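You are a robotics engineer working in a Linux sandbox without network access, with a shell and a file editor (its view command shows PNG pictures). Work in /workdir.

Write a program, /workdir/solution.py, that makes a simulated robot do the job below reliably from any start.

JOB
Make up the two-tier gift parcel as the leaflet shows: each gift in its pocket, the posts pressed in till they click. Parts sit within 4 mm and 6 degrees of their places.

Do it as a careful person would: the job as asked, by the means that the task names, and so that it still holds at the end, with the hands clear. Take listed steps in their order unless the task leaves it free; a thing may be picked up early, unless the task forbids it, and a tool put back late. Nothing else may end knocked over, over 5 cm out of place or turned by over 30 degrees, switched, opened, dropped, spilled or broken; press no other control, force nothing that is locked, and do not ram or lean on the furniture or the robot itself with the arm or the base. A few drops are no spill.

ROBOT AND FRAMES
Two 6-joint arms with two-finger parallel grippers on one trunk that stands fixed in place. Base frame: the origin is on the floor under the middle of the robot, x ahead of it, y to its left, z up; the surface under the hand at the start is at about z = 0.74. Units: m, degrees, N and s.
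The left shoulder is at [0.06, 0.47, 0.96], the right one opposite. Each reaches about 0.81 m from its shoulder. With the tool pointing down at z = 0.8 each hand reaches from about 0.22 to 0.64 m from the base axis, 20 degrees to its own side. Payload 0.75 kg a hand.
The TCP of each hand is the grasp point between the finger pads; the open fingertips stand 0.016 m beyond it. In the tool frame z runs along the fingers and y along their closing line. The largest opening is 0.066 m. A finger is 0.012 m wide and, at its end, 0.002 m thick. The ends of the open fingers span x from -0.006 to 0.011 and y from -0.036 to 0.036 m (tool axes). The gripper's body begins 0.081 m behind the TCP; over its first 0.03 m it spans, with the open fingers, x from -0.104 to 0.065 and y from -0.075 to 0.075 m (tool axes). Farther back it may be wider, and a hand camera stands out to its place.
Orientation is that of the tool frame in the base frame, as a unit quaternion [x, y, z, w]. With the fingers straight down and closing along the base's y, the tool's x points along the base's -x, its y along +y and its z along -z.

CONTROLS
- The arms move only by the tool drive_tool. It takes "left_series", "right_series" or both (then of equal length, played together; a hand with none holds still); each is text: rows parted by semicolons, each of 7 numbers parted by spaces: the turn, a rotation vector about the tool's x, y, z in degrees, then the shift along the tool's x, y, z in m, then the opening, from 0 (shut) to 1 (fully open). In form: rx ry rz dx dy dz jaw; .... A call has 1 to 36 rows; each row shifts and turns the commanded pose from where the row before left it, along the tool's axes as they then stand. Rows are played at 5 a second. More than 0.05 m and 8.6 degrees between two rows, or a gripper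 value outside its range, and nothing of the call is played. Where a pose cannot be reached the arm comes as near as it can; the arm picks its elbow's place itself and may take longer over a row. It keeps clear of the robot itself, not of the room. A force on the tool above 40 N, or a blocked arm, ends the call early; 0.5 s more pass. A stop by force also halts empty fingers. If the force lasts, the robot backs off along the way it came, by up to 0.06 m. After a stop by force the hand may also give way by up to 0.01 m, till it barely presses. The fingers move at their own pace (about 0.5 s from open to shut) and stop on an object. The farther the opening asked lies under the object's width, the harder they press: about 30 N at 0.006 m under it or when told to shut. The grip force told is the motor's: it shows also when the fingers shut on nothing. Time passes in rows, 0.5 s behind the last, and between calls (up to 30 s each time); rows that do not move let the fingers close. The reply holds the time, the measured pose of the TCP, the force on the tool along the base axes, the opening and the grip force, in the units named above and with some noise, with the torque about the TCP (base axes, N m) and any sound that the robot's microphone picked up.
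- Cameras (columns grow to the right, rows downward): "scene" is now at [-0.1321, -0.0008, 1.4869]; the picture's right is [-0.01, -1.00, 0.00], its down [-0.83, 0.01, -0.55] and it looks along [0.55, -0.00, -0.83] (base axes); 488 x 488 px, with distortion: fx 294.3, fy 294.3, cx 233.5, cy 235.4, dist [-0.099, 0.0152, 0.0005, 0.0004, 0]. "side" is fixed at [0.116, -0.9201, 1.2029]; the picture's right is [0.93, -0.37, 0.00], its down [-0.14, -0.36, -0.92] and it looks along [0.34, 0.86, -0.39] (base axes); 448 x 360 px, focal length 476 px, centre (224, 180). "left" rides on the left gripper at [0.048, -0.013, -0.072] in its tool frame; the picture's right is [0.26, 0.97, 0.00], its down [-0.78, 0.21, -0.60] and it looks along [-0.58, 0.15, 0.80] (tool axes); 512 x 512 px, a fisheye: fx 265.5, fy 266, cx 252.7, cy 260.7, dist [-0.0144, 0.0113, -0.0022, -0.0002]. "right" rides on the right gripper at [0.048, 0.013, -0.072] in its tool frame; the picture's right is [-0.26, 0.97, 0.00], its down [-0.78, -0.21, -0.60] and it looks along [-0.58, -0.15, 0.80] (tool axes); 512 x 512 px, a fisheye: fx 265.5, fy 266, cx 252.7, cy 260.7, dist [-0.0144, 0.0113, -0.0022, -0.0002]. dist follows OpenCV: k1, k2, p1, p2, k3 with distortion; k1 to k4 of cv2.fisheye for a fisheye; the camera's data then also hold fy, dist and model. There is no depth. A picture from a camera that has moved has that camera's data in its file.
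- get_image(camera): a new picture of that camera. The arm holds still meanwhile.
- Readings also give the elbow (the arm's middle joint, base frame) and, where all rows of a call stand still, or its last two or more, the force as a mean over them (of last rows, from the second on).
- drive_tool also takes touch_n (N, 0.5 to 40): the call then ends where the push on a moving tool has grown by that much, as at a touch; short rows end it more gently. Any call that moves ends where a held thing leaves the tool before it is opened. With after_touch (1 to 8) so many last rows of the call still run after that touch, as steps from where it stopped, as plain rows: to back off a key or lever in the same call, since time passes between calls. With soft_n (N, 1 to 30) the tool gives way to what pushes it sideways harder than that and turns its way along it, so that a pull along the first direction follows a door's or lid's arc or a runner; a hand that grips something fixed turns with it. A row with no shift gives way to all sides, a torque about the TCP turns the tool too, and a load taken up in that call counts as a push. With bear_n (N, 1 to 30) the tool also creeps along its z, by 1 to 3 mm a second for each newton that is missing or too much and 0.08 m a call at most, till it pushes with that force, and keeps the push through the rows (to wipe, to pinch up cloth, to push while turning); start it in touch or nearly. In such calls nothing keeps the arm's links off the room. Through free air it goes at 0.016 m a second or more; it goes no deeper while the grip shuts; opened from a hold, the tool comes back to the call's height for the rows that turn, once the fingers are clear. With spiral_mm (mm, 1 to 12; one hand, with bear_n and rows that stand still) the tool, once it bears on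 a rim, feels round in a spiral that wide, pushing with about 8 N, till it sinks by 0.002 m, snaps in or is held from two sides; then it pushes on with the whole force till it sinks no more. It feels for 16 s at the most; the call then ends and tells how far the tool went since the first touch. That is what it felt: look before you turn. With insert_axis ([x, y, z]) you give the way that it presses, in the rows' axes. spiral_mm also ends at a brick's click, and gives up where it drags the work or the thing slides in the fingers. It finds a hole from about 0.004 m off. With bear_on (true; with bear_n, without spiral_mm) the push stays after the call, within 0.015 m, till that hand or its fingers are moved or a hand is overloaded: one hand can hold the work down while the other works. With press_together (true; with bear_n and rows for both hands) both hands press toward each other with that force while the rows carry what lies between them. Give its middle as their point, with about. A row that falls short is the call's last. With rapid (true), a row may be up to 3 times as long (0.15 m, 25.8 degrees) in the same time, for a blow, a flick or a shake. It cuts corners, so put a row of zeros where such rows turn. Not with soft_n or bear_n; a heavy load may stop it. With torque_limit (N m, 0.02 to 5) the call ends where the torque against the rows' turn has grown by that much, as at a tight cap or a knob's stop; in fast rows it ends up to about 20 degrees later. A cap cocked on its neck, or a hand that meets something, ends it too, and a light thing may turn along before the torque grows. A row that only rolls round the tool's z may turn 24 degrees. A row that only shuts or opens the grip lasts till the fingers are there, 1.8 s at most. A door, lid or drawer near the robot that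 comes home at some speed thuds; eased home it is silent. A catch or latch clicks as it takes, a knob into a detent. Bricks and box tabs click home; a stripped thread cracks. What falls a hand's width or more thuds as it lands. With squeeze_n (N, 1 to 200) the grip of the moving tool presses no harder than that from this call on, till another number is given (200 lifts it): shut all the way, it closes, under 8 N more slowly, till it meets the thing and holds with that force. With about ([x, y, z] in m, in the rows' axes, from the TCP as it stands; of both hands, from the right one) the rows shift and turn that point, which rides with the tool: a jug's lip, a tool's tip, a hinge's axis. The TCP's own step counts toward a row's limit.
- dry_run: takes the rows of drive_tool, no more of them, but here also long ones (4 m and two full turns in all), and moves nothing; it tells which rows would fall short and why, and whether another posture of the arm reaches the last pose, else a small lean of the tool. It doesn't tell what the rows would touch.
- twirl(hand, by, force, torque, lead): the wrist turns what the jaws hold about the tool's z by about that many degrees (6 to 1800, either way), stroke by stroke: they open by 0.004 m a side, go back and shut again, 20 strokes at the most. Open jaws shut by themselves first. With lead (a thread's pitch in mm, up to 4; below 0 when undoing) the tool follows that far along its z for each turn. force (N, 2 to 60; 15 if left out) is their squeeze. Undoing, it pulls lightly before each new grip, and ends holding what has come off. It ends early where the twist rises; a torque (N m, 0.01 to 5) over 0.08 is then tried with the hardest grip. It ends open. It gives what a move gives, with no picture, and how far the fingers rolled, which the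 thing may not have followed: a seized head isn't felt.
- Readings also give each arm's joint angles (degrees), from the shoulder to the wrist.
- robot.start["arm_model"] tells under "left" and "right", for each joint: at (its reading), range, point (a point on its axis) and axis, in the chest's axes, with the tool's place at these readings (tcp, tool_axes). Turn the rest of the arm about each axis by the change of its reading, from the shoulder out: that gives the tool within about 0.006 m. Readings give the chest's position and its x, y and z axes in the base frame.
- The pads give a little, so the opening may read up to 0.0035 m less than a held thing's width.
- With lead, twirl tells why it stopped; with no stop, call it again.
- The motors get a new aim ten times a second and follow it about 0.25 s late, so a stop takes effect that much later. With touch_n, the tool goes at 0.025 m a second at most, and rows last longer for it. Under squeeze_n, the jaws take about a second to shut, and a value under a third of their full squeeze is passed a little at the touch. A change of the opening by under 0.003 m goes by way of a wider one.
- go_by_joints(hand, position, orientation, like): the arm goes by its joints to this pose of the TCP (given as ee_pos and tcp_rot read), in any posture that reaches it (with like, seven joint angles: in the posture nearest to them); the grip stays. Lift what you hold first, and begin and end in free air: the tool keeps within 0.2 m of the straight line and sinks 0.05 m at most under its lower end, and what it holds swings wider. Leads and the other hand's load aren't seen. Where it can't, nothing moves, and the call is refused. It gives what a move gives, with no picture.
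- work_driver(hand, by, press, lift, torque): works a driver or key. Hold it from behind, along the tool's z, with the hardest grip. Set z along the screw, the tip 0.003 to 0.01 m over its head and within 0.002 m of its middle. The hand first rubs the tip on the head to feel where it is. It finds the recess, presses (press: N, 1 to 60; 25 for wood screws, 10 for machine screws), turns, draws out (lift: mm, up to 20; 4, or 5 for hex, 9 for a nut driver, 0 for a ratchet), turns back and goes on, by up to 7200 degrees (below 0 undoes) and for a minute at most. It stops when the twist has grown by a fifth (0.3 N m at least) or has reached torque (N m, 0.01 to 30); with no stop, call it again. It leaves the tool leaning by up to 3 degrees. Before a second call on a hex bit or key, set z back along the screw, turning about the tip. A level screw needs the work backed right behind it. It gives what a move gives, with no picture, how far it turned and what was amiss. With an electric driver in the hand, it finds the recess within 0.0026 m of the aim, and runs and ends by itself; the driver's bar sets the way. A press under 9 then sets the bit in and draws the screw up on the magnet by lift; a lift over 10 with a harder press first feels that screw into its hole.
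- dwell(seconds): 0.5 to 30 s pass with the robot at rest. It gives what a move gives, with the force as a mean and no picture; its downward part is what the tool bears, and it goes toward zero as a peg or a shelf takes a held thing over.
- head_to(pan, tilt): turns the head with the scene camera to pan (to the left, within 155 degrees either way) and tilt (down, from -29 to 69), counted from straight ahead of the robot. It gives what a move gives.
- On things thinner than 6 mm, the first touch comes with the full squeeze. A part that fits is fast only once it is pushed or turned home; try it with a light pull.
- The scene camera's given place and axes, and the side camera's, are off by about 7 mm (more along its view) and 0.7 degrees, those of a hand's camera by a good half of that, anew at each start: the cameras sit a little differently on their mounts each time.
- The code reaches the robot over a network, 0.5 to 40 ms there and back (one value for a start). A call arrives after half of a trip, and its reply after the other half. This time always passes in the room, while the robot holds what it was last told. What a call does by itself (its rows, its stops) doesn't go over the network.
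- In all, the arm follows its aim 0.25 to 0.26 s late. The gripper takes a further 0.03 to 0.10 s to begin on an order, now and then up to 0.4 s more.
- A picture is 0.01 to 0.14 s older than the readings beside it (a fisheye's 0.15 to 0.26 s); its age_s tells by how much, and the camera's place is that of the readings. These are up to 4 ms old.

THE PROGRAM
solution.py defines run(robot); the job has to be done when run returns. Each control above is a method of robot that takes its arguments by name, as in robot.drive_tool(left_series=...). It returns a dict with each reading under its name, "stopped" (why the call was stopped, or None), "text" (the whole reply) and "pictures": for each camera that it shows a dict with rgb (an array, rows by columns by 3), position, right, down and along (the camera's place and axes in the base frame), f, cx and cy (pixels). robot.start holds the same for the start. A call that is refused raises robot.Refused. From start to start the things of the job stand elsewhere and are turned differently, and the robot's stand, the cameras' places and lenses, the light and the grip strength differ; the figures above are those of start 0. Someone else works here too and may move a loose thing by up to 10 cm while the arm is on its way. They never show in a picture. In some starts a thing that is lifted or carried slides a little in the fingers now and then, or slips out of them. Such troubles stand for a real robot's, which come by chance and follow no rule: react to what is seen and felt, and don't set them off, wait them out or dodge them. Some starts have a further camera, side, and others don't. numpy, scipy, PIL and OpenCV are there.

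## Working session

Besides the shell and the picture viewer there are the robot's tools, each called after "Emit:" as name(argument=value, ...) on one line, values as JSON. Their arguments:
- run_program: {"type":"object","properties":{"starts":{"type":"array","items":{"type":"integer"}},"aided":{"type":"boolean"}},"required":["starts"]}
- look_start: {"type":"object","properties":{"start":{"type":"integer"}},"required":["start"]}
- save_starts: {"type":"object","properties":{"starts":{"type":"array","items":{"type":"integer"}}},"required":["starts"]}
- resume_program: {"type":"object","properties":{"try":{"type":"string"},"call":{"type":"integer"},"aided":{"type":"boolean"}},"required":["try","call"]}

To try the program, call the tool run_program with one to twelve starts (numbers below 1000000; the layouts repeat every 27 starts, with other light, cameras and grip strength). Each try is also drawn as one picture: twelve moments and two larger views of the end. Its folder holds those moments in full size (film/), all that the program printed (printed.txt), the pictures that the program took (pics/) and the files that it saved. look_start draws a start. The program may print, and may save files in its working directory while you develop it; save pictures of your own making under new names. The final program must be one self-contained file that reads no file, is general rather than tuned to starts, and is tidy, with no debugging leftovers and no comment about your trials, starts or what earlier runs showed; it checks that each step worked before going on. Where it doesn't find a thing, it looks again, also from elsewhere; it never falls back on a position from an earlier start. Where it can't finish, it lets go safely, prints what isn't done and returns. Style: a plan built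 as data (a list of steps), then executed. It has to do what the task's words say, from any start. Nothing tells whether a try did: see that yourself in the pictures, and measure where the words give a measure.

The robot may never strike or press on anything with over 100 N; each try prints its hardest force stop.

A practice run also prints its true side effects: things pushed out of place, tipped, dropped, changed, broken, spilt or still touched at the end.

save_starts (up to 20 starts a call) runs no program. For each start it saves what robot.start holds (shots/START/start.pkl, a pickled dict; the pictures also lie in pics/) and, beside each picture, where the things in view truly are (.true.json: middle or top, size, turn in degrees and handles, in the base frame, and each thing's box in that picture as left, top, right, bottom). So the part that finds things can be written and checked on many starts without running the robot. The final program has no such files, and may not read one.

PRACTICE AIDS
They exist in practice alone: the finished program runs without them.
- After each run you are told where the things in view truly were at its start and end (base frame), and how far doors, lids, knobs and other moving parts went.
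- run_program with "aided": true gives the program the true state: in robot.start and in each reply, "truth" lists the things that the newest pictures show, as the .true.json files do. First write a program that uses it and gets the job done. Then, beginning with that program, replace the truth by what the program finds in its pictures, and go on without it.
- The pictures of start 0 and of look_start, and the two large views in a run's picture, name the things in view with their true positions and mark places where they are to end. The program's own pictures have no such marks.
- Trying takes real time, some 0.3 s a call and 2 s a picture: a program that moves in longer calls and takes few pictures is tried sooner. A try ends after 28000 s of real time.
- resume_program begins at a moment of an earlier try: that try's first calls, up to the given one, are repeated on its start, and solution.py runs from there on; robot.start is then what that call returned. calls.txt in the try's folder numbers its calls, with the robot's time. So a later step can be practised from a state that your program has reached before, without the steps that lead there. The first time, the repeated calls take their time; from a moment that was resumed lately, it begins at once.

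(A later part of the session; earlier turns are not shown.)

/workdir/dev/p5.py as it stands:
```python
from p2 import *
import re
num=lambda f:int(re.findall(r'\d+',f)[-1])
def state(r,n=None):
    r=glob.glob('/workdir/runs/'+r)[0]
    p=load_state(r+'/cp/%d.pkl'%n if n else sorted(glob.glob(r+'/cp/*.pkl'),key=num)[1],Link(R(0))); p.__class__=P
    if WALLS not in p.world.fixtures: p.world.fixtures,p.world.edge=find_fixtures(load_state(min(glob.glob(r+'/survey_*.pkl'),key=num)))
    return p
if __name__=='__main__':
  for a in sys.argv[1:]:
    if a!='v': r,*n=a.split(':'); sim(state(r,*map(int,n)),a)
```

```bash
cd /workdir/dev; cat src/i_planning.py; cat src/j_packer.py
```

```text
# ---------------------------------------------------------------- planning

MOVE_COST, ASIDE_COST = 3.0, 4.5
CRAMP_COSTS = np.array([0, 1.8, 0.5, 0.1, 0])     # by the margins that a finger keeps; the hand's body needs one more
LIFT = 30 * MM


@dataclass
class Move:
    """One carry of a part."""
    cost: float
    part: Part
    arm: Arm
    grasp: Grasp
    way: list               # poses of the part; the last is its goal
    blockers: list          # gifts that must be set aside first
    swept: np.ndarray       # points that the move needs free


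def hand_costs(terrain, tools, openings):
    """How cramped the hand is at each pose, and what it would hit."""
    fingers = finger_skin(openings)
    points = carry(tools, np.concatenate([fingers, np.broadcast_to(BODY_SKIN, (len(tools), *BODY_SKIN.shape))], axis=1))
    is_body = np.int8(np.arange(points.shape[1]) >= fingers.shape[1])
    hits = terrain.hits(points, is_body)
    costs = CRAMP_COSTS[np.maximum(terrain.room(points) - is_body, 0)].max(1) + ASIDE_COST * hits.sum(1)
    return np.where(hits[:, -1], np.inf, costs), hits


def workable(arm, tools):
    """Whether the arm reaches the poses from above, and can lift from them."""
    chosen = (tools[..., 2, 2] < -0.35) & (norm(arm.wrist(tools)) < FULL_REACH)
    chosen[chosen] = arm.reaches(tools[chosen]) & arm.reaches(shift(z=0.6 * LIFT) @ tools[chosen])
    return chosen


def askew_grasps(arm, part):
    """Grasps that reach farther: with the very fingertips, and the hand turned toward the line from the shoulder."""
    bearing, grasps = heading(part.pose[:3, 3] - arm.shoulder), []
    for symmetry, grasp in itertools.product(part.kind.symmetries[::1 if part.kind.turns else 2], part.kind.grasps):
        tool = turn("z", -bearing) @ part.pose @ symmetry @ grasp.pose
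        for sway, back in grid((-14, 0, 14), (12, 18)) if tool[0, 2] > 0.55 and tool[2, 2] < -0.3 else ():
            wanted = (turn("z", sway) @ tool)[1, :3]
            skew = min(np.degrees(np.arccos(min(abs(wanted[1]), 1))), 22)
            swing = twist(np.r_[0, 0, 0, unit(np.cross([0, wanted[1], 0], wanted)) * np.radians(skew)])
            grasps.append(Grasp(symmetry @ grasp.pose @ shift(z=8 * MM) @ swing @ shift(z=-back * MM), grasp.width,
                                min(grasp.opening + 0.5 * skew * MM, OPENING), grasp.cost + (back + skew) / 8, skew))
    tools = part.pose @ np.reshape([grasp.pose for grasp in grasps], (-1, 4, 4))
    return list(itertools.compress(grasps, workable(arm, tools)))


def hold_costs(arms, kind, grasps, pose, terrain):
    """The cost of holding a part at a pose: by arm, symmetry and grasp."""
    tools = pose @ kind.symmetries[:, None] @ np.array([grasp.pose for grasp in grasps])
    openings = np.array([grasp.opening for grasp in grasps])
    costs = np.full((len(arms), *tools.shape[:2]), np.inf)
    for index, arm in enumerate(arms):
        chosen = workable(arm, tools)
        cramp, _ = hand_costs(terrain, tools[chosen], openings[chosen.nonzero()[1]])
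        costs[index][chosen] = arm.strain(tools[chosen]) + cramp
    return costs


def free_spots(world, terrain, kind, keep_free):
    """Level, open places: some that suit each arm, and some that both arms reach."""
    places = np.c_[grid(*map(range, terrain.SHAPE)) * terrain.CELL + terrain.CORNER, np.zeros(terrain.SHAPE.prod())]
    places[:, 2] = terrain.under(places)
    heights = np.float32(places[:, 2]).reshape(terrain.SHAPE)
    empty = heights < TABLE + BOARD + 2 * MM
    empty[tuple(terrain.cells(keep_free).T)] = False
    even = cv2.morphologyEx(heights, cv2.MORPH_GRADIENT, np.ones((3, 3))) < 2 * MM
    room, flat = (cv2.distanceTransform(np.uint8(mask), cv2.DIST_L2, 3).ravel() * terrain.CELL
                  for mask in (empty, empty & even))
    suits = (flat > kind.radius) & (world.inland(places) > 0.06) & (abs(places[:, 1]) < 0.52)
    places, room = places[suits], np.minimum(room[suits], 0.12)
    left, right = (norm((places - shoulder)[:, :2]) for shoulder in SHOULDERS.values())
    return [spot for reach, count in ((left, 4), (right, 1), (np.maximum(left, right), 5))
            for spot in peaks(room - np.maximum(0.5 * (reach - 0.48), 0) - np.maximum(0.35 - reach, 0),
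                              places, count, 0.06)]


def plan_move(world, arms, part, goal, by_stages, keep_free=np.zeros((0, 3)), whim=0.0):
    """The first move of the cheapest way for a part to its goal, or with no goal to any free spot.

    By stages, the part may be set down on the way: to grasp it anew, stand it up or hand it over.
    """
    kind, terrain = part.kind, world.terrain([part])
    rests = [UPRIGHT] * (kind in GIFTS) + kind.rests[1:] * int(lean(part.pose) > 30)
    poses = [] if goal is None else [goal]
    for spot, rest in itertools.product(free_spots(world, terrain, kind, keep_free) if by_stages else [], rests):
        yaws = range(0, 360 // (kind.turns or 360), 15) if abs(rest[2, 2]) > 0.5 else range(0, 360, 30)
        poses += [shift(*spot) @ turn("z", yaw) @ kind.resting(rest, (0, 0, 0)) for yaw in yaws]
    far_arms = [arm for arm in arms if by_stages and norm(part.pose[:3, 3] - arm.shoulder) > 0.6]
    grasps = kind.grasps + [grasp for arm in far_arms for grasp in askew_grasps(arm, part)]
    holds = np.array([hold_costs(arms, kind, grasps, pose, terrain) for pose in [*poses, part.pose]])
    costs = holds.min(2)
    extras = MOVE_COST + np.array([grasp.cost for grasp in grasps]) + whim * np.random.rand(len(grasps))
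    ends = np.full(len(costs), np.inf)
    if goal is None:
        ends[:-1] = np.minimum(costs[:-1, 0].min(1), ASIDE_COST)
    else:
        ends[0], costs[0, :, len(kind.grasps):] = 0.0, np.inf
    to_go = ends
    for _ in range(4):
        onward = costs + to_go[:, None, None]
        totals = costs + extras + onward[:-1].min(0, initial=np.inf)
        to_go = np.minimum(ends, totals.min((1, 2)))
    if np.isinf(to_go[-1]):
        return None
    arm, index = np.unravel_index(totals[-1].argmin(), totals.shape[1:])
    stage, grasp = onward[:-1, arm, index].argmin(), grasps[index]
    taken, set_down = kind.symmetries[holds[[-1, stage], arm, :, index].argmin(1)]
    tools = np.array([part.pose @ taken, poses[stage] @ set_down]) @ grasp.pose
    hits = hand_costs(terrain, tools, np.full(2, grasp.opening))[1].any(0)
    way, swept = [poses[stage] @ set_down @ inverse(taken)], carry(tools, np.r_[BODY_SKIN, finger_skin(OPENING)])
    return Move(to_go[-1], part, arms[arm], replace(grasp, pose=taken @ grasp.pose), way,
                list(itertools.compress(terrain.movable, hits)), np.vstack(swept))


def hemmed_in(world, arms, part):
    """Whether a part will be much harder to pick up once the parcel has grown."""
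    parcel = [(seat.kind, world.tray(LARGE_TRAY).pose @ seat.in_parcel) for seat in LOWER_TIER + [UPPER_TIER] + SWEETS]
    grasps = part.kind.grasps + askew_grasps(arms[0], part)
    extras = [grasp.cost for grasp in grasps]
    now, later = (np.min(hold_costs(arms, part.kind, grasps, part.pose, world.terrain([part], more)) + extras)
                  for more in ([], parcel))
    return later > now + 1.5


def row_costs(arm, sites, row, bodies):
    """For each site of the large tray, how awkward it is to fill seats in turn, among bodies at the first site."""
    kind, total = row[0].kind, 0.0
    grasps = [(symmetry @ grasp.pose, grasp.opening, grasp.cost)
              for symmetry in kind.symmetries for grasp in kind.grasps]
    poses, openings, extras = map(np.array, zip(*grasps))
    for seat in row:
        tools = seat.in_parcel @ poses
        chosen = (tools[:, 2, 2] < -0.55) & (extras < 1)
        costs = extras[chosen] + hand_costs(Terrain(bodies), sites[0] @ tools[chosen], openings[chosen])[0]
        tools, costs = tools[chosen][np.isfinite(costs)], costs[np.isfinite(costs)]
        least = [(costs + arm.strain(site @ tools))[workable(arm, site @ tools)].min(initial=6.0) for site in sites]
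        total, bodies = total + np.square(least) / 1.5, [*bodies, (kind, sites[0] @ seat.in_parcel)]
    return total


def filling_costs(arms, sites):
    """For each site of the large tray, how awkward it is for the arms to fill the parcel there."""
    bodies, total = [(LARGE_TRAY, sites[0])], 0.0
    for row in ROWS:
        arm = arms[row[0].kind not in GIFTS]
        total += np.minimum(*(row_costs(arm, sites, order, bodies) for order in (row, row[::-1])))
        bodies += [(seat.kind, sites[0] @ seat.in_parcel) for seat in row]
    return total


def plan_site(world, arms):
    """The move that takes the large tray to where the arms best reach its places; None if it can stay."""
    tray = world.tray(LARGE_TRAY)
    terrain, rim = world.terrain([tray]), LARGE_TRAY.points[LARGE_TRAY.points[:, 2] < MM - LARGE_TRAY.foot]
    gap, sites = (world.fixtures[GIFT_BOARD][:3, 3] + world.fixtures[PARTS_BOARD][:3, 3]) / 2, [tray.pose]
    for y, yaw in grid(np.arange(-0.08, 0.08, 0.01), range(0, 360, 15)):
        xs = gap[0] - world.inland(gap) + np.arange(0.1, 0.22, 0.005)
        row = shift(xs, gap[1] + y, tray.pose[2, 3]) @ turn("z", yaw)
        on_table = world.inland(carry(row, LARGE_TRAY.corners)).min(1) > 10 * MM
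        sites += list(row[on_table & ~terrain.hits(carry(shift(z=12 * MM) @ row, rim), 2)[:, -1]][:1])
    sites = np.array(sites)
    costs = filling_costs(arms, sites) + angle_between(sites, tray.pose) / 90 + 2.0 * (np.arange(len(sites)) > 0)
    plan_site.note = (sites, costs)  #D
    best = None
    for index in np.argsort(costs)[:150]:
        for x, y in itertools.product((0, 0.5, 1), (0, -0.02, 0.02)):
            if costs[index] >= (best.cost if best else costs[0]):
                return best
            via = (1 - x) * tray.pose[:3, 3] + x * sites[index][:3, 3] + [0, y, 0]
            way = [tray.pose, *(shift(*(via - pose[:3, 3])) @ pose for pose in (tray.pose, sites[index])), sites[index]]
            poses = shift(z=20 * MM) @ np.vstack([[tray.pose], *(between(a, b, 8) for a, b in zip(way, way[1:]))])
            swept = carry(poses, rim)
            hits = terrain.hits(swept, 2).any(0) | np.r_[terrain.hits(swept, 3).any(0)[:-1], False]
            cost = costs[index] + 1.2 * hits.sum() + 10 * abs(y)
            for arm in arms if not hits[-1] and cost < (best.cost if best else costs[0]) else ():
                for grasp in LARGE_TRAY.grasps:
                    tools = poses[::4] @ grasp.pose
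                    total = cost + arm.strain(tools).max() if arm.reaches(tools).all() else np.inf
                    if total < (best.cost if best else costs[0]) and abs(np.diff(arm.solve(tools), axis=0)).max() < 120:
                        blockers = list(itertools.compress(terrain.movable, hits))
                        best = Move(total, tray, arm, grasp, way[1:], blockers, np.vstack(swept))
    return best


# ---------------------------------------------------------------- the work

UNKNOWN = Solid(block((150, 900), (-750, 750), (0, 120)), pitch=1.0), shift(z=TABLE)      # where a lost part may be
ARM_GAP = 35 * MM
SLIP = 22 * MM      # a load is carried so much higher, as it may slide in the fingers
# How far a held part may be off, along the tool's axes: if it has stayed put, and if it has slid.
IN_HAND = spread(1, 0.6, 1, 0.5, 1, 0.5), spread(6, 0.6, 6, 0.7, 7, 0.7)
ASKEW = spread(1.5, 1.5, 1.5, 3, 1, 3), spread(5, 3, 5, 14, 3, 14)
WATCHED = spread(2, 2, 2, 1, 1.5, 1), spread(6, 3, 6, 2, 7, 2)
ROLLING = spread(2, 2, 2, 3, 1.5, 1), spread(6, 3, 6, 9, 7, 2)
SURVEY = {"left": [(0.33, 0.02), (0.58, 0.02), (0.66, 0.25), (0.48, 0.22),
                   (0.33, 0.25), (0.36, 0.48), (0.52, 0.48), (0.68, 0.46)],
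          "right": [(0.5, -0.45), (0.52, -0.25), (0.58, -0.05), (0.36, -0.05)]}


def viewpoints(arm, target, rise, nearest):
    """Poses from which a hand's camera shows a point, with the bearing and the cost of each."""
    bearing, slope, distance, roll = grid(range(-105, 106, 15), range(30, 81, 10), (0, 0.04, 0.1, 0.17), (-30, 0, 30)).T
    tools = (shift(*target) @ turn("z", heading(target - arm.shoulder) + bearing) @ turn("y", 90 + slope)
             @ turn("z", 90 + roll) @ shift(z=-nearest - distance) @ turn("x", -18) @ inverse(arm.mount))
    costs, chosen = abs(slope - rise) / 15 + 20 * distance + abs(roll) / 60, arm.reaches(tools)
    return tools[chosen], bearing[chosen], costs[chosen]


class Packer:
    """The skills from which the plan is made."""

    def __init__(self, robot):
        self.link, self.world = Link(robot), World()
        self.arms = [Arm(self.link, side) for side in SHOULDERS]
        self.sited = False
        self.taken_from = None      # the pose at which the last part was picked up
        self.whim = 0.0             # grows with each failure, so that another grasp is tried
        self.surveys = 0            # each one looks from another side

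    # ------------------------------------------------------------ going and looking

    def swing(self, arm, joints):
        """Goes to joint angles high above the table, before anything on it is known."""
        poses = arm.forward(np.linspace(arm.joints, joints, int(abs(joints - arm.joints).max() / 7) + 3)[1:])
        arm.follow(arm.nearest(shift(z=np.maximum(BLIND_HEIGHT - poses[:, 2, 3], 0)) @ poses), rests=2)

    def rise(self, arm, joints, height):
        """The way straight up from joint angles to a height."""
        pose = arm.forward(joints)
        climb = max(height - pose[2, 3], 0)
        return arm.nearest(shift(z=np.linspace(0, climb, int(climb / 0.025) + 2)) @ pose)

    def route(self, arm, start, goal, terrain):
        """Joint angles that lead up, across at the lowest of the clearest heights, and down."""
        routes = []
        for height in np.arange(0.78, 1.2, 0.02):
            up, down = self.rise(arm, start, height), self.rise(arm, goal, height)[::-1]
            across = np.linspace(up[-1], down[0], 3 * int(abs((up[-1] - down[0]) / [4, 4, 5, 7, 7, 8]).max()) + 4)
            skin = arm.skin(across, arm.width)
            if arm.load:
                sunk = shift(z=-SLIP) @ arm.forward(across) @ arm.load.local
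                skin = np.hstack([skin, carry(sunk, arm.load.kind.shell)])
            cramped = terrain.hits(skin, 3).any(1)
            routes.append((cramped.sum(), np.r_[up[1:], across[::3], down]))
            if not cramped.any():
                break
        return min(routes, key=first)[1]

    def travel(self, arm, joints, more=()):
        """Goes to joint angles, after the other arm has made way."""
        if abs(self.other(arm).joints - PARKED[self.other(arm).side]).max() > 8 and joints is not PARKED[arm.side]:
            self.park(self.other(arm), more)
        arm.follow(self.route(arm, arm.joints, joints, Terrain([*self.world.bodies([arm.load]), *more])), rests=2)
        if norm(arm.skin(arm.joints, OPENING) - arm.skin(joints, OPENING))[:len(BODY_SKIN)].max() > 14 * MM:
            trace('  ASTRAY',arm.joints-joints)  #D
            arm.aim_known = False
< truncated lines 263-405 >
...self.world.parts if part.seat in seats and not self.world.covered(part)]
        if parts:
            views = self.look_round(parts[0].host)
            self.world.refit(parts[0].host, views)
            for part in parts:
                self.world.confirm(part, views)
                if not part.seat:
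                    raise Trouble(f"the {part.kind.name} does not sit in its place")

    def stand_clear(self):
        for arm in self.arms:
            self.park(arm, [UNKNOWN])

    # ------------------------------------------------------------ handling

    def hover_over(self, arm, tool):
        """Takes the open hand to the lowest clear place above a pose."""
        hovers = arm.nearest(shift(z=np.arange(0.055, 0.25, 0.01)) @ tool)
        arm.set_jaw(OPENING, rests=0)
        self.travel(arm, hovers[Terrain(self.world.bodies()).hits(arm.skin(hovers, OPENING), 3)[:, -1].argmin()])
        arm.anchor()

    def pinch(self, arm, tool, opening):
        """Lowers the open hand to a pose and shuts it."""
        upward = unit(np.cross(np.cross(tool[:3, 1], [0, 0, 1]), tool[:3, 1]))
        arm.set_jaw(opening, rests=int(opening < OPENING))
        approach = [shift(*height * upward) @ tool for height in (LIFT, 10 * MM)]
        short = arm.slide(*approach, step=7 * MM, rests=1, learn=True)
        arm.slide(tool, step=5 * MM, rests=1, trim=np.clip(0.9 * short, -1, 1))
        trace('  at grasp',off(arm.pose,tool),short,'F',arm.push)  #D
        if norm((arm.pose - tool)[:3, 3]) > 9 * MM:
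            raise Trouble(f"the {arm.side} hand does not get down to its part")
        arm.set_jaw(0)

    def pick(self, move):
        """Looks at the part from above, grasps it and lifts it."""
        arm, part, grasp, world = move.arm, move.part, move.grasp, self.world
        tool = part.pose @ grasp.pose
        self.hover_over(arm, tool)
        if not world.refit(part, [self.look(arm)]):
            world.forget(part)
            raise Trouble(f"the {part.kind.name} has moved")
        planned, tool = tool, part.pose @ grasp.pose
        if norm((tool - planned)[:3, 3]) > 5 * MM or angle_between(tool, planned) > 4:
            raise Shifted(f"the {part.kind.name} is not quite where it was")
        self.pinch(arm, tool, grasp.opening)
        trace('  closed %.1f of %.1f'%(arm.width*1e3,grasp.width*1e3),off(arm.pose,tool))  #D
        if not max(grasp.width - 5.5 * MM, 0.7 * MM) < arm.width < grasp.width + (3 + 0.7 * grasp.skew) * MM:
            raise Trouble(f"the fingers missed the {part.kind.name}")
        arm.held_width, self.taken_from, world.under_way = arm.width, part.pose, True
        arm.load, part.local, part.host = part, grasp.flush(inverse(arm.pose) @ part.pose), arm

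    def lift(self, arm, height=LIFT):
        arm.slide(shift(z=height) @ arm.pose, step=5 * MM, rests=1)

    def check_grip(self, arm, views, doubts=IN_HAND, landmarks=()):
        """Fits the held part anew, as it may have slid in the fingers; tells whether it was seen well."""
        part, screens = arm.load, [*self.world.screens([arm.load]), *fingers_at(arm.pose, arm.width)]
        sureness, pose = track(part.kind, part.pose, views, screens, doubts, axes=arm.pose, landmarks=landmarks)
        if sureness < FAIRLY_SURE and len(views) > 1 and isinstance(part.kind, Painted):
            found = find_in_hand(part.kind, part.pose, arm.pose, views, screens)
            trace('  sought in hand %.2f'%found[0])  #D
            if found[0] > SURE:
                sureness, pose = track(part.kind, found[1], views, screens, doubts, axes=arm.pose, landmarks=landmarks)
        trace('  in hand',len(views),'%.2f'%sureness,six(inverse(arm.pose)@pose@inverse(part.local)),'w %.1f'%(arm.width*1e3),'loose'*track.loose,*(refine.note if landmarks else ())); [shot(v,'hand %s %.2f'%(part.kind.name,sureness),(part.kind,pose),(part.kind,part.pose)) for v in views]  #D
        if sureness > 0.5 * FAIRLY_SURE:
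            part.pose = pose
        return sureness > FAIRLY_SURE

    def release(self, arm, opening, host=None, seat=None):
        """Lets go and draws the hand up."""
        arm.load.attach(host, seat)
        arm.load = None
        arm.set_jaw(opening)
        arm.slide(shift(z=2 * LIFT) @ arm.pose, step=8 * MM, rests=2)
        arm.anchor()

    def hover(self, arm, goal, depth):
        self.travel(arm, arm.nearest(shift(z=depth + LIFT) @ goal @ inverse(arm.load.local)))

    def put(self, arm, goal, opening, depth=0.0, doubts=IN_HAND):
        """Carries the load to a goal and lets go of it there."""
        self.lift(arm)
        self.hover(arm, goal, depth)
        if not self.check_grip(arm, [self.look(arm)], doubts):
            self.check_grip(arm, [*self.watch(arm, TABLE), self.look(arm)], doubts)
        arm.poise(goal, depth)
        arm.land(goal, depth)
        trace('  set down, short %.1f'%((arm.load.pose-goal)[2,3]*1e3))  #D
        self.release(arm, opening)

    def set_down(self, move):
        """Picks a part up and sets it down elsewhere on the table."""
        self.pick(move)
        self.put(move.arm, move.way[-1], move.grasp.opening, doubts=ASKEW if move.grasp.skew else IN_HAND)
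        if not self.world.refit(move.part, [self.look(move.arm)]):
            self.world.forget(move.part)
            raise Trouble(f"the {move.part.kind.name} did not stay where it was put")

    def let_go(self):
        """After a mishap: puts back what a hand still holds, and draws the hands up."""
        for arm in sorted(self.arms, key=lambda each: each.load is not None):
            if arm.load and arm.holds:
                in_holder = arm.load.kind in HOLDER_PLACES and lean(self.taken_from) < 10
                self.put(arm, self.taken_from, arm.width + 14 * MM, 14 * MM * in_holder)
            elif arm.load:
                arm.load.host, arm.load.local, arm.load = None, self.taken_from, None
            arm.set_jaw(arm.width + 14 * MM)
            self.lift(arm, 2 * LIFT)
            arm.anchor()

    def recover(self):
        for _ in range(3):
            with contextlib.suppress(Trouble):
                return self.let_go()

    def line_up(self, arm, tray, local, depth, watched):
        """Poises the load over its place in a tray, after a look at both."""
        self.hover(arm, tray.pose @ local, depth)
        views = [self.look(arm)]
        seen = [self.check_grip(arm, views), self.world.refit(tray, views)]
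        arm.poise(tray.pose @ local, depth + SLIP * (not seen[0]))
        if watched or not all(seen):
            views = [*self.watch(arm, (tray.pose @ local)[2, 3] - arm.load.kind.foot + depth), self.look(arm)]
            if not (self.world.refit(tray, views) or seen[1] or self.world.shows_contents(tray, views)):
                raise Trouble(f"the {tray.kind.name} has moved")
            doubts = ROLLING if arm.load.kind is ARCH else WATCHED
            if not self.check_grip(arm, views, doubts, self.world.landmarks(tray)) and not seen[0] and not self.whim:
                raise Trouble(f"the {arm.load.kind.name} is not seen well in the hand")
        if not seen[0]:
            arm.poise(tray.pose @ local, depth)

    def insert(self, move, seat):
        """Picks a part up and sets it in its seat."""
        arm, part, world = move.arm, move.part, self.world
        tray = world.tray(seat.tray)
        local, plain = inverse(tray.pose) @ move.way[-1], part.kind in GIFTS and lean(part.pose) < 3
        self.pick(move)
        self.lift(arm)
        for attempt in range(5):
            self.line_up(arm, tray, local, seat.depth, attempt or not plain)
            goal, clicks = tray.pose @ local, self.link.clicks
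            short = arm.land(goal, seat.depth, TOUCH + attempt, (4 if seat.wedge else -8) * MM)
            trace('  LANDED',part.kind.name,'short %.1f'%(short*1e3),off(part.pose,goal))  #D
            if short < HOME and (not seat.clicks or arm.press_home(clicks)):
                break
            self.lift(arm)
            arm.anchor()
            part.local = move.grasp.flush(part.local)
        else:
            raise Trouble(f"the {part.kind.name} does not go in")
        if seat.wedge:
            arm.wedge(goal, seat.wedge)
            trace('  WEDGED',off(part.pose,goal),arm.lead)  #D
        part.pose = goal
        self.release(arm, move.grasp.opening, tray, seat)
        if not world.sits(part, [self.look(arm)]):
            self.inspect([seat])

    def set_aside(self, part, keep_free, depth=0):
        """Sets a gift down at a free spot; or else one that stands in the way of that."""
        move = plan_move(self.world, self.arms, part, None, True, keep_free, self.whim)
        if not move or depth > 3:
            raise Trouble(f"the {part.kind.name} is in the way")
        trace_move(move,'aside')  #D
        if move.blockers:
            self.set_aside(move.blockers[0], np.r_[keep_free, move.swept], depth + 1)
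        else:
            self.set_down(move)

    # ------------------------------------------------------------ the steps

    def site_tray(self):
        """Sets the large tray down where both arms reach its places well."""
        if self.sited or self.whim > 1:
            return
        for _ in range(8):
            move = plan_site(self.world, self.arms)
            if move: trace_move(move,'site')  #D
            if not move or not move.blockers:
                break
            self.set_aside(move.blockers[0], move.swept)
        if move and not move.blockers:
            arm, tray = move.arm, move.part
            self.pick(move)
            way = [shift(z=20 * MM) @ pose @ inverse(tray.local) for pose in (tray.pose, *move.way)]
            arm.slide(way[0], step=3 * MM, rests=1)
            trace('  lifted',off(arm.pose,way[0]),arm.lead)  #D
            arm.slide(*way[1:], step=6 * MM, swivel=3, rests=2)
            trace('  carried',off(arm.pose,way[-1]),arm.lead)  #D
            self.check_grip(arm, [self.look(arm)])
            arm.poise(move.way[-1], 0.0)
            arm.land(move.way[-1], 0.0, TOUCH + 2)
            self.release(arm, move.grasp.opening)
            tray.pose = move.way[-1]
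            if not self.world.refit(tray, [self.look(arm)]):
                raise Trouble("the large tray did not stay where it was put")
        self.sited = True

    def make_room(self):
        """Sets aside the gifts that the parcel would hem in."""
        world, tray = self.world, self.world.tray(LARGE_TRAY)
        if self.whim > 1 or any(part.seat for part in world.parts):
            return
        for part in [part for kind in GIFTS for part in world.loose(kind)] * 2:
            if norm((part.pose - tray.pose)[:3, 3]) < 0.3 and hemmed_in(world, self.arms, part):
                self.set_aside(part, carry(tray.pose, 1.25 * LARGE_TRAY.points))

    def fill(self, seat):
        """Brings a part of the right kind to its seat."""
        world = self.world
        for _ in range(8):
            goal, parts = world.place_of(seat), world.loose(seat.kind)
            if not parts:
                raise Trouble(f"no {seat.kind.name} is found")
            for by_stages in False, True:
                moves = [plan_move(world, self.arms, part, goal, by_stages, whim=self.whim) for part in parts]
                move = min(filter(None, moves), key=lambda each: each.cost, default=None)
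                if move and move.cost < 2 * MOVE_COST + 1:
                    break
            if not move:
                raise Trouble(f"no way is found to bring the {seat.kind.name} to its place")
            trace_move(move,'fill')  #D
            if move.blockers:
                self.set_aside(move.blockers[0], move.swept)
            elif norm(move.way[-1][:3, 3] - goal[:3, 3]) > MM:
                self.set_down(move)
            else:
                return self.insert(move, seat)
        raise Trouble(f"the {seat.kind.name} does not get nearer to its place")

    def fill_all(self, seats):
        """Fills seats, the farthest from the arm that brings their parts first."""
        shoulder = SHOULDERS["left" if seats[0].kind in GIFTS else "right"]
        for seat in sorted(seats, key=lambda each: -norm(self.world.place_of(each)[:3, 3] - shoulder)):
            if not self.world.seated(seat):
                checkpoint(self,seat.kind.name)  #D
                self.fill(seat)


# ---------------------------------------------------------------- the plan

CARTONS = seats((TEA, COFFEE, DATES), LARGE_TRAY, CARTON_POCKETS)
JARS = seats((JAM, HONEY, JAM, HONEY), LARGE_TRAY, JAR_POCKETS)
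POSTS = seats([POST] * 4, LARGE_TRAY, POST_HOLES, depth=14 * MM, clicks=True)
UPPER_TIER = Seat(SMALL_TRAY, LARGE_TRAY, shift(0, 35 * MM, 83 * MM + SMALL_TRAY.foot), 20 * MM)
SWEETS = seats((BLUE, PINK, ORANGE, PINK, BLUE), SMALL_TRAY, SWEET_POCKETS)
GREETING = seats([SIGN], SMALL_TRAY, [SLOT])
HANDLE = seats([ARCH], SMALL_TRAY, [SMALL_TRAY.insert], wedge=3.2)
LOWER_TIER = CARTONS + JARS + POSTS
ROWS = CARTONS, JARS, POSTS, [UPPER_TIER], SWEETS, GREETING, HANDLE
SEATS = sum(ROWS, [])

PLAN = [
    ("find the parts", Packer.survey),
    ("set the large tray within reach", Packer.site_tray),
    ("make room round it", Packer.make_room),
    ("put the cartons in the back row", Packer.fill_all, CARTONS),
    ("put the jars in the front row", Packer.fill_all, JARS),
    ("press the posts in till they click", Packer.fill_all, POSTS),
    ("check the lower tier", Packer.inspect, LOWER_TIER),
    ("set the small tray on the posts", Packer.fill_all, [UPPER_TIER]),
    ("put the sweets in the small tray", Packer.fill_all, SWEETS),
    ("stand the sign in its slot", Packer.fill_all, GREETING),
    ("check the upper tier", Packer.inspect, SWEETS + GREETING),
    ("set the arch in its holes", Packer.fill_all, HANDLE),
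    ("check the arch", Packer.inspect, HANDLE),
    ("take the hands away", Packer.stand_clear),
]
MISHAPS_PER_STEP = 6


def execute(packer, plan):
    """Works through the plan, from its top again after each mishap; gives the steps left undone."""
    mishaps, index = Counter(), 0
    while index < len(plan) and mishaps[index] < MISHAPS_PER_STEP:
        words, skill, *arguments = plan[index]
        try:
            checkpoint(packer,words)  #D
            skill(packer, *arguments)
            index += 1
        except Shifted:
            print('  SHIFTED')  #D
            mishaps[index] += 0.2
        except Trouble as trouble:
            print(f"Could not {words}: {trouble}.")
            packer.whim = 0.5 * int(mishaps[index])
            mishaps[index], index = mishaps[index] + 1, 0
            packer.recover()
    return plan[index:index + 1] + plan[max(index + 1, *mishaps, 0):]


def run(robot):
    packer = Packer(robot)
    undone = execute(packer, PLAN)
    if undone:
        with contextlib.suppress(Trouble):
            packer.stand_clear()
        print("Not done: " + "; ".join(words for words, *_ in undone) + ".")
    else:
        print("The parcel is made up.")
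```

```bash
cd /workdir/dev; cat src/h_world.py; cat off.py; cat fk.py
```

```text
# ---------------------------------------------------------------- what stands where

SURE, FAIRLY_SURE = 0.3, 0.2      # how sure a new find must be, and how sure one in the expected place


@dataclass(eq=False)
class Seat:
    """A part's place in a tray."""
    kind: Kind
    tray: Tray
    local: np.ndarray       # the part's pose in the tray's frame
    depth: float            # how far it goes in
    clicks: bool = False
    wedge: float = 0.0      # the turn that sets its legs against the walls of their holes

    @property
    def in_parcel(self):
        """The part's pose in the large tray's frame."""
        return self.local if self.tray is LARGE_TRAY else UPPER_TIER.local @ self.local


def seats(kinds, tray, hollows, depth=None, **options):
    depth = depth or tray.depth
    return [Seat(kind, tray, shift(hollow.x * MM, hollow.y * MM, kind.foot - depth), depth, **options)
            for kind, hollow in zip(kinds, hollows)]


@dataclass(eq=False)
class Part:
    kind: Kind
    local: np.ndarray       # the pose in the host's frame
    host: object = None     # the tray that it sits in, or the arm that holds it
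    seat: Seat = None

    @property
    def pose(self):
        return self.host.pose @ self.local if self.host else self.local

    @pose.setter
    def pose(self, pose):
        self.local = inverse(self.host.pose) @ pose if self.host else pose

    def attach(self, host, seat=None):
        pose = self.pose
        self.host, self.seat = host, seat
        self.pose = pose


class Terrain:
    """The heights of bodies on the table, each grown by several margins."""

    MARGINS = np.array([1.5, 4, 8, 16]) * MM
    CELL, CORNER, SHAPE = 2 * MM, np.array([0.0, -0.8]), np.array([500, 800])

    def __init__(self, fixed, movable=()):
        self.movable = list(movable)
        self.heights = np.tile(np.float32(TABLE + self.MARGINS), (*self.SHAPE, 1))
        self.owners = np.full(self.heights.shape, -1, np.int8)
        owned = [(-1, *body) for body in fixed] + [(index, part.kind, part.pose) for index, part in enumerate(movable)]
        for owner, solid, pose in owned:
            for corners, planes in zip(solid.pieces, solid.planes):
                self.add(owner, carry(pose, corners), planes @ inverse(pose))

    def add(self, owner, corners, planes):
        low, high = self.cells(np.array([corners.min(0) - 0.02, corners.max(0) + 0.02]))
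        window = tuple(map(slice, low, high))
        places = np.dstack(np.mgrid[window]) * self.CELL + self.CORNER
        slopes = np.where(abs(planes[:, 2]) < 1e-6, 1e-6, planes[:, 2])
        limits = (self.MARGINS[:, None] - (places @ planes[:, :2].T + planes[:, 3])[:, :, None]) / slopes
        top, bottom = limits[..., slopes > 0].min(-1), limits[..., slopes < 0].max(-1)
        higher = (top > bottom) & (top > self.heights[window])
        self.heights[window][higher], self.owners[window][higher] = top[higher], owner

    def cells(self, points):
        return np.clip(np.int32((points[..., :2] - self.CORNER) / self.CELL + 0.5), 0, self.SHAPE - 1)

    def under(self, points):
        """The height of what lies under the points."""
        return self.heights[(*np.moveaxis(self.cells(points), -1, 0), 0)] - self.MARGINS[0]

    def room(self, points):
        """How many of the margins each point keeps."""
        return (points[..., 2:] > self.heights[tuple(np.moveaxis(self.cells(points), -1, 0))]).sum(-1)

    def hits(self, points, margins):
        """For each set of points, which movable parts, and last whether any fixed body, are within the margins."""
        where = *np.moveaxis(self.cells(points), -1, 0), margins
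        inside, hit = points[..., 2] < self.heights[where], np.zeros((len(points), len(self.movable) + 1), bool)
        hit[inside.nonzero()[0], self.owners[where][inside]] = True
        return hit


class World:
    """What is known to stand on the table."""

    def __init__(self):
        self.parts, self.fixtures, self.edge = [], {}, None
        self.under_way = False      # whether any part has been picked up

    def loose(self, kind):
        return [part for part in self.parts if part.kind is kind and not part.host]

    def tray(self, kind):
        for part in self.parts:
            if part.kind is kind:
                return part
        raise Trouble(f"the {kind.name} is not found")

    def forget(self, part):
        """Leaves a part to be sought anew; a tray is sought where it was."""
        if not isinstance(part.kind, Tray):
            self.parts.remove(part)

    def seated(self, seat):
        return any(part.seat is seat for part in self.parts)

    def covered(self, part):
        """Whether a part sits under the upper tier or under the arch."""
        if part.seat in LOWER_TIER:
            return self.seated(UPPER_TIER)
        return part.seat in SWEETS + GREETING and self.seated(*HANDLE)

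    def bodies(self, but=()):
        return [(part.kind, part.pose) for part in self.parts if part not in but] + list(self.fixtures.items())

    def screens(self, but=()):
        """The bodies that can hide a part."""
        return [body for body in self.bodies(but) if body[0] not in (GIFT_BOARD, PARTS_BOARD, WALLS, TRUNK)]

    def terrain(self, but=(), more=()):
        movable = [part for kind in GIFTS for part in self.loose(kind) if part not in but]
        return Terrain([*self.bodies([*but, *movable]), *more], movable)

    def inland(self, points):
        """How far the points lie from the table's near edge."""
        return carry(inverse(self.edge), points)[..., 0]

    def on_board(self, points):
        """Which points lie over a board."""
        def over(board):
            inside = carry(inverse(self.fixtures[board]), points) * [1, 1, 0] - [0, 0, BOARD / 2]
            return board.distance(inside) < -MM

        return over(GIFT_BOARD) | over(PARTS_BOARD)

    def settled(self, kind, pose):
        """The nearby pose in which a part rests flat on the table or a board, if there is one."""
        up, flat = pose[2, :3], kind.flat_side(pose)
        rest = pose @ twist(np.r_[0, 0, 0, unit(np.cross(flat, up)) * np.arccos(min(flat @ up, 1))])
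        points = carry(rest, kind.points)
        points = points[points[:, 2] < points[:, 2].min() + MM]
        share = self.on_board(points).mean()
        drop = points[:, 2].min() - TABLE - BOARD * (share > 0)
        return shift(z=-drop) @ rest if flat @ up > 0.985 and abs(drop) < 4.5 * MM and not 0 < share < 0.6 else None

    def refit(self, part, views, screens=()):
        """Fits a part anew where it is thought to rest, and tells whether it is there."""
        kind, screens = part.kind, [*self.screens([part]), *screens]
        views, settled = best_views(views, kind, part.pose, screens), self.settled(kind, part.pose)
        if isinstance(kind, Tray):
            doubts = spread(1.5, 1.5, 1, 0.3, 0.3, 0.4), spread(8, 8, 1, 0.3, 0.3, 5)
        else:
            tilt = 1.5 if settled is None else 0.4
            doubts = [spread(2, 2, 1, tilt, tilt, 3), spread(8, 8, 1, tilt, tilt, 12)]
            doubts += [spread(8, 8, 4, 6, 6, 12)] * (len(views) > 1)
        floor = TABLE + BOARD * self.on_board(carry(part.pose, kind.corners)).all() - 4 * MM
        sureness, pose = track(kind, part.pose if settled is None else settled, views, screens, doubts, floor=floor)
        trace('  refit',kind.name,len(views),'%.2f'%sureness,off(pose,part.pose),'loose'*track.loose,'unsettled'*(settled is None)); [shot(v,'refit %s %.2f'%(kind.name,sureness),(kind,pose),(kind,part.pose)) for v in views[:2]]  #D
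        if sureness > FAIRLY_SURE:
            part.pose = pose
        return sureness > FAIRLY_SURE

    def landmarks(self, tray):
        """A tray and the parts that are fast in it."""
        return [(part.kind, part.pose) for part in self.parts
                if part is tray or (part.host is tray and part.seat.clicks)]

    def shows_contents(self, tray, views):
        """Whether most of the parts in a tray that are in sight show where they should."""
        shown = []
        for part in self.parts:
            screens = self.screens([part])
            if part.host is tray and any(in_sight(view, part.kind, part.pose, screens) > 0.3 for view in views):
                shown.append(part.kind.filling(part.pose, views, screens) > SURE)
        trace('  contents',shown)  #D
        return sum(shown) > 0.6 * len(shown)

    def fit_in_seat(self, part, views):
        """How surely the views show a seated part, and at which pose; one that is out of sight is taken to sit."""
        kind, screens = part.kind, self.screens([part])
        views = [view for view in views if in_sight(view, kind, part.pose, screens) > 0.3]
        if not views:
            return SURE, part.pose
        sureness, pose = track(kind, part.pose, best_views(views, kind, part.pose, screens, 4), screens,
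                               (spread(1.5, 1.5, 1, 1, 1, 2), spread(8, 8, 10, 8, 8, 8)), lead=1.7)
        trace('  sits',part.kind.name,len(views),'%.2f'%sureness,off(pose,part.pose),'loose'*track.loose); shot(views[0],'sits %s %.2f'%(part.kind.name,sureness),(part.kind,pose),(part.kind,part.pose))  #D
        return sureness, pose

    def sits(self, part, views):
        """Whether a part is in its seat, unless the views clearly show otherwise."""
        sureness, pose = self.fit_in_seat(part, views)
        mark, slack = (np.zeros(3), 3.8 * MM) if part.seat.wedge else (part.kind.middle, 5.5 * MM)
        angle = angle_between(pose, part.pose) if part.kind.turns else lean(pose)
        return sureness > 0.7 * FAIRLY_SURE and norm(carry(pose, mark) - carry(part.pose, mark)) < slack and angle < 8

    def confirm(self, part, views):
        """Checks on a known part, which may have left its seat or its place altogether."""
        if self.covered(part) or (part.seat and self.sits(part, views)):
            return
        if part.seat:
            part.local, part.host, part.seat = self.fit_in_seat(part, views)[1], None, None
        if not self.refit(part, views):
            self.forget(part)

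    def lacking(self):
        """The kinds of the parts whose whereabouts are not known."""
        return list((Counter(seat.kind for seat in SEATS) - Counter(part.kind for part in self.parts)).elements())

    def place_of(self, seat):
        return self.tray(seat.tray).pose @ seat.local

    def add(self, kind, pose):
        """Enters a found part; one that lies in a seat for it, and needs no click, is taken as seated."""
        self.parts.append(Part(kind, pose))
        for seat in SEATS:
            if (seat.kind is kind and not seat.clicks
                    and norm((self.place_of(seat) - pose)[:3, 3]) < HOME and lean(pose) < 8):
                self.parts[-1] = Part(kind, seat.local, self.tray(seat.tray), seat)

    def seek(self, views, least, doubtful=()):
        """Looks for the parts that are lacking, also at doubtful finds; gives the best doubtful find of each kind."""
        kinds = self.lacking()
        ground = grid(MAP_XS[::2], MAP_YS[::2], [0.0]).reshape(len(MAP_XS[::2]), -1, 3)
        supports = [body for body in self.bodies() if body[0] not in (HOLDERS, LEAFLET, WALLS)]
        ground[..., 2] = Terrain(supports).under(ground)
        left, right = (norm((ground - shoulder)[..., :2]) for shoulder in SHOULDERS.values())
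        off_leaflet = LEAFLET.distance(carry(inverse(self.fixtures[LEAFLET]), ground + [0, 0, 0.02])) > 0
        possible, screens = ((left < 0.88) | (right < 0.62)) & (self.inland(ground) > 0) & off_leaflet, self.screens()
        finds = [(*refine(kind, pose, best_views(views, kind, pose, screens), screens), kind)
                 for kind, pose in doubtful]
        finds = [(sureness * plausibility(kind, pose), pose, kind) for sureness, pose, kind in finds]
        for kind in dict.fromkeys(kinds):
            votes = np.max([votes_for(kind, rest, ground, views) for rest in kind.rests[:2]], axis=0)
            likely = possible & (votes > max(0.02, 0.25 * votes[possible].max()))
            places = peaks(votes[likely], ground[likely], kinds.count(kind) + 5, 0.035)
            places += [carry(self.fixtures[HOLDERS], place) for place in HOLDER_PLACES.get(kind, ())]
            places += [self.place_of(seat)[:3, 3] - [0, 0, kind.foot] for seat in SEATS
                       if self.under_way and seat.kind.foot == kind.foot and not self.seated(seat)]
            finds += [(*examine(kind, place, views, screens), kind) for place in places]
        doubtful = {}
        for sureness, pose, kind in sorted(finds, key=first, reverse=True):
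            if sureness > 0 and kind in kinds and self.has_room(kind, pose):
                trace('  find',kind.name,'%.2f'%sureness,pose[:3,3]*1e3,'lean %.0f'%lean(pose),'+' if sureness > least else '')  #D
                if sureness > least:
                    self.add(kind, pose)
                    kinds.remove(kind)
                else:
                    doubtful.setdefault(kind, pose)
        return list(doubtful.items())

    def has_room(self, kind, pose):
        """Whether a part could be at the pose, or a little higher, without lying inside something known."""
        points = carry(shift(z=4 * MM) @ pose, kind.skin)
        inside = [solid.contains(carry(inverse(at), points)) for solid, at in self.bodies() if solid is not HOLDERS]
        return np.any([points[:, 2] < TABLE, *inside], axis=0).mean() < 0.15
import sys,pickle,time,glob,os
os.environ['OMP_NUM_THREADS']=os.environ['OPENBLAS_NUM_THREADS']='1'
_src=''.join(open(f).read() for f in sorted(glob.glob('/workdir/dev/src/*.py')))+open('/workdir/dev/h.py').read()
open('/workdir/tmp/all.py','w').write(_src); exec(compile(_src,'/workdir/tmp/all.py','exec'))
np.set_printoptions(precision=2,suppress=True,linewidth=220)
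def mkview(d):
    v=View.__new__(View); v.__dict__.update(d); v.maps={}; return v
def load(run):
    L=pickle.load(open(f'/workdir/runs/{run}/log.pkl','rb'))
    c=lambda x:[c(y) for y in x] if isinstance(x,list) else mkview(x) if isinstance(x,dict) and 'isview' in x else x
    L={k:c(v) for k,v in L.items()}
    for s in SHOULDERS:
        b=colour_balance(L[s])
        for v in L[s]+L['s'+s]: v.balance=b
    return L
def draw(v,items,sc=2,box=None,gain=1,text=''):
    im=cv2.resize(np.clip(v.rgb[...,::-1]*float(gain),0,255).astype(np.uint8),None,fx=sc,fy=sc,interpolation=cv2.INTER_CUBIC)
    for it in items:
        sh,T=it[:2]; col=it[2] if len(it)>2 else (255,0,255)
        P=sh if isinstance(sh,np.ndarray) else sh.outline(carry(inverse(T),v.eye))[0]
        for u in v.project(carry(T,P)):
            cv2.circle(im,tuple(int(x) for x in np.round(((u+.5)*sc-.5)*16)),14 if sc>1.2 else 8,col,-1,cv2.LINE_AA,4)
    if box is not None: im=im[int(box[1]*sc):int(box[3]*sc),int(box[0]*sc):int(box[2]*sc)].copy()
    cv2.putText(im,text,(3,14),0,.5,(0,0,0),3); cv2.putText(im,text,(3,14),0,.5,(255,255,255),1)
    return im
def sheet(ims,cols,out='/workdir/tmp/m.png'):
    H=max(i.shape[0] for i in ims);W=max(i.shape[1] for i in ims)
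    ims=[np.pad(i,((0,H-i.shape[0]),(0,W-i.shape[1]),(0,0))) for i in ims]
    while len(ims)%cols: ims.append(ims[0]*0)
    cv2.imwrite(out,np.vstack([np.hstack(ims[i:i+cols]) for i in range(0,len(ims),cols)]))
def tpose(t): return shift(*t['centre'])@turn('z',t['yaw'])
# whole plan on a stand-in robot (no vision): fk.py LAYOUT | RUN:CP ...
from p5 import *
import off,io,traceback
G=off.__dict__
class Fake:
    Refused=KeyError
    def __init__(s,p):
        s.p=p; s.q={a.side:a.told_joints(a.aim) for a in p.arms}; s.aim={a.side:a.aim for a in p.arms}; s.w={k:.066 for k in s.q}; s.held=0; s.goal=None; s.n=0; s.cmds=[]
    def reply(s):
        r=dict(text='heard: snap' if s.goal is not None else '',stopped=None); s.n+=1
        for a in s.p.arms:
            T=a.told_base@chain(s.q[a.side]); F=20*bool(a.load and s.goal is not None and (a.forward(s.q[a.side])@a.load.local)[2,3]<s.goal[2,3])
            r.update({a.side+'_ee_pos':T[:3,3],a.side+'_tcp_rot':Rotation.from_matrix(T[:3,:3]).as_quat(),a.side+'_grip_width':s.w[a.side],a.side+'_force':[0,0,F]})
        return r
    def drive_tool(s,**k):
        (n,rows),=k.items(); side=n[:-7]; a=s.p.arms[side=='right']
        for r in rows.split(';'):
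            r=np.array(r.split(),float); s.aim[side]=s.aim[side]@twist(np.r_[r[3:6],np.radians(r[:3])]); c=a.told_joints(s.aim[side]); lo,hi=a.leads(s.q[side]); s.q[side]=np.clip(s.q[side],c-hi,c-lo); s.w[side]=max(r[6]*.066,s.held); s.cmds.append(c)
        return s.reply()
    def go_by_joints(s,hand,**k): s.aim[hand]=s.p.arms[hand=='right'].told_pose; return s.reply()
def stub(kind,pose,*a,**k): return .6,pose
stub.loose=0; refine.note=(); G['track']=stub; G['best_views']=lambda v,*a:v; G['in_sight']=lambda *a:1
class Q(Packer):
    def look(s,arm): return None
    def survey(s): s.stand_clear()
    def pick(s,m): s.link.robot.held=m.grasp.width-.0015; Packer.pick(s,m)
_land=Arm.land
def land(s,goal,*a,**k):
    s.link.robot.goal=goal; r=_land(s,goal,*a,**k); s.link.robot.goal=None; return r
Arm.land=land
if __name__=='__main__':
  for n in sys.argv[1:]:
    p=mk(int(n)) if n.isdigit() else state(n.split(':')[0],*map(int,n.split(':')[1:])); p.__class__=Q; f=Fake(p); p.link.robot=f; p.link.reply=f.reply(); t=time.time(); o=io.StringIO()
    with contextlib.redirect_stdout(o):
        try: u=execute(p,[('s',Q.survey)]+PLAN[1:])
        except Exception: u=traceback.format_exc()[-450:]
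    open('/workdir/tmp/fk.txt','w').write(o.getvalue()); C=np.array(f.cmds)
    print(n,'calls',f.n,'%.0fs'%(time.time()-t),C.min(0).round(),C.max(0).round(),[l for l in o.getvalue().splitlines() if 'Could' in l or 'ASTRAY' in l][:4],u if isinstance(u,str) else [w[0] for w in u[:1]],flush=True)
```

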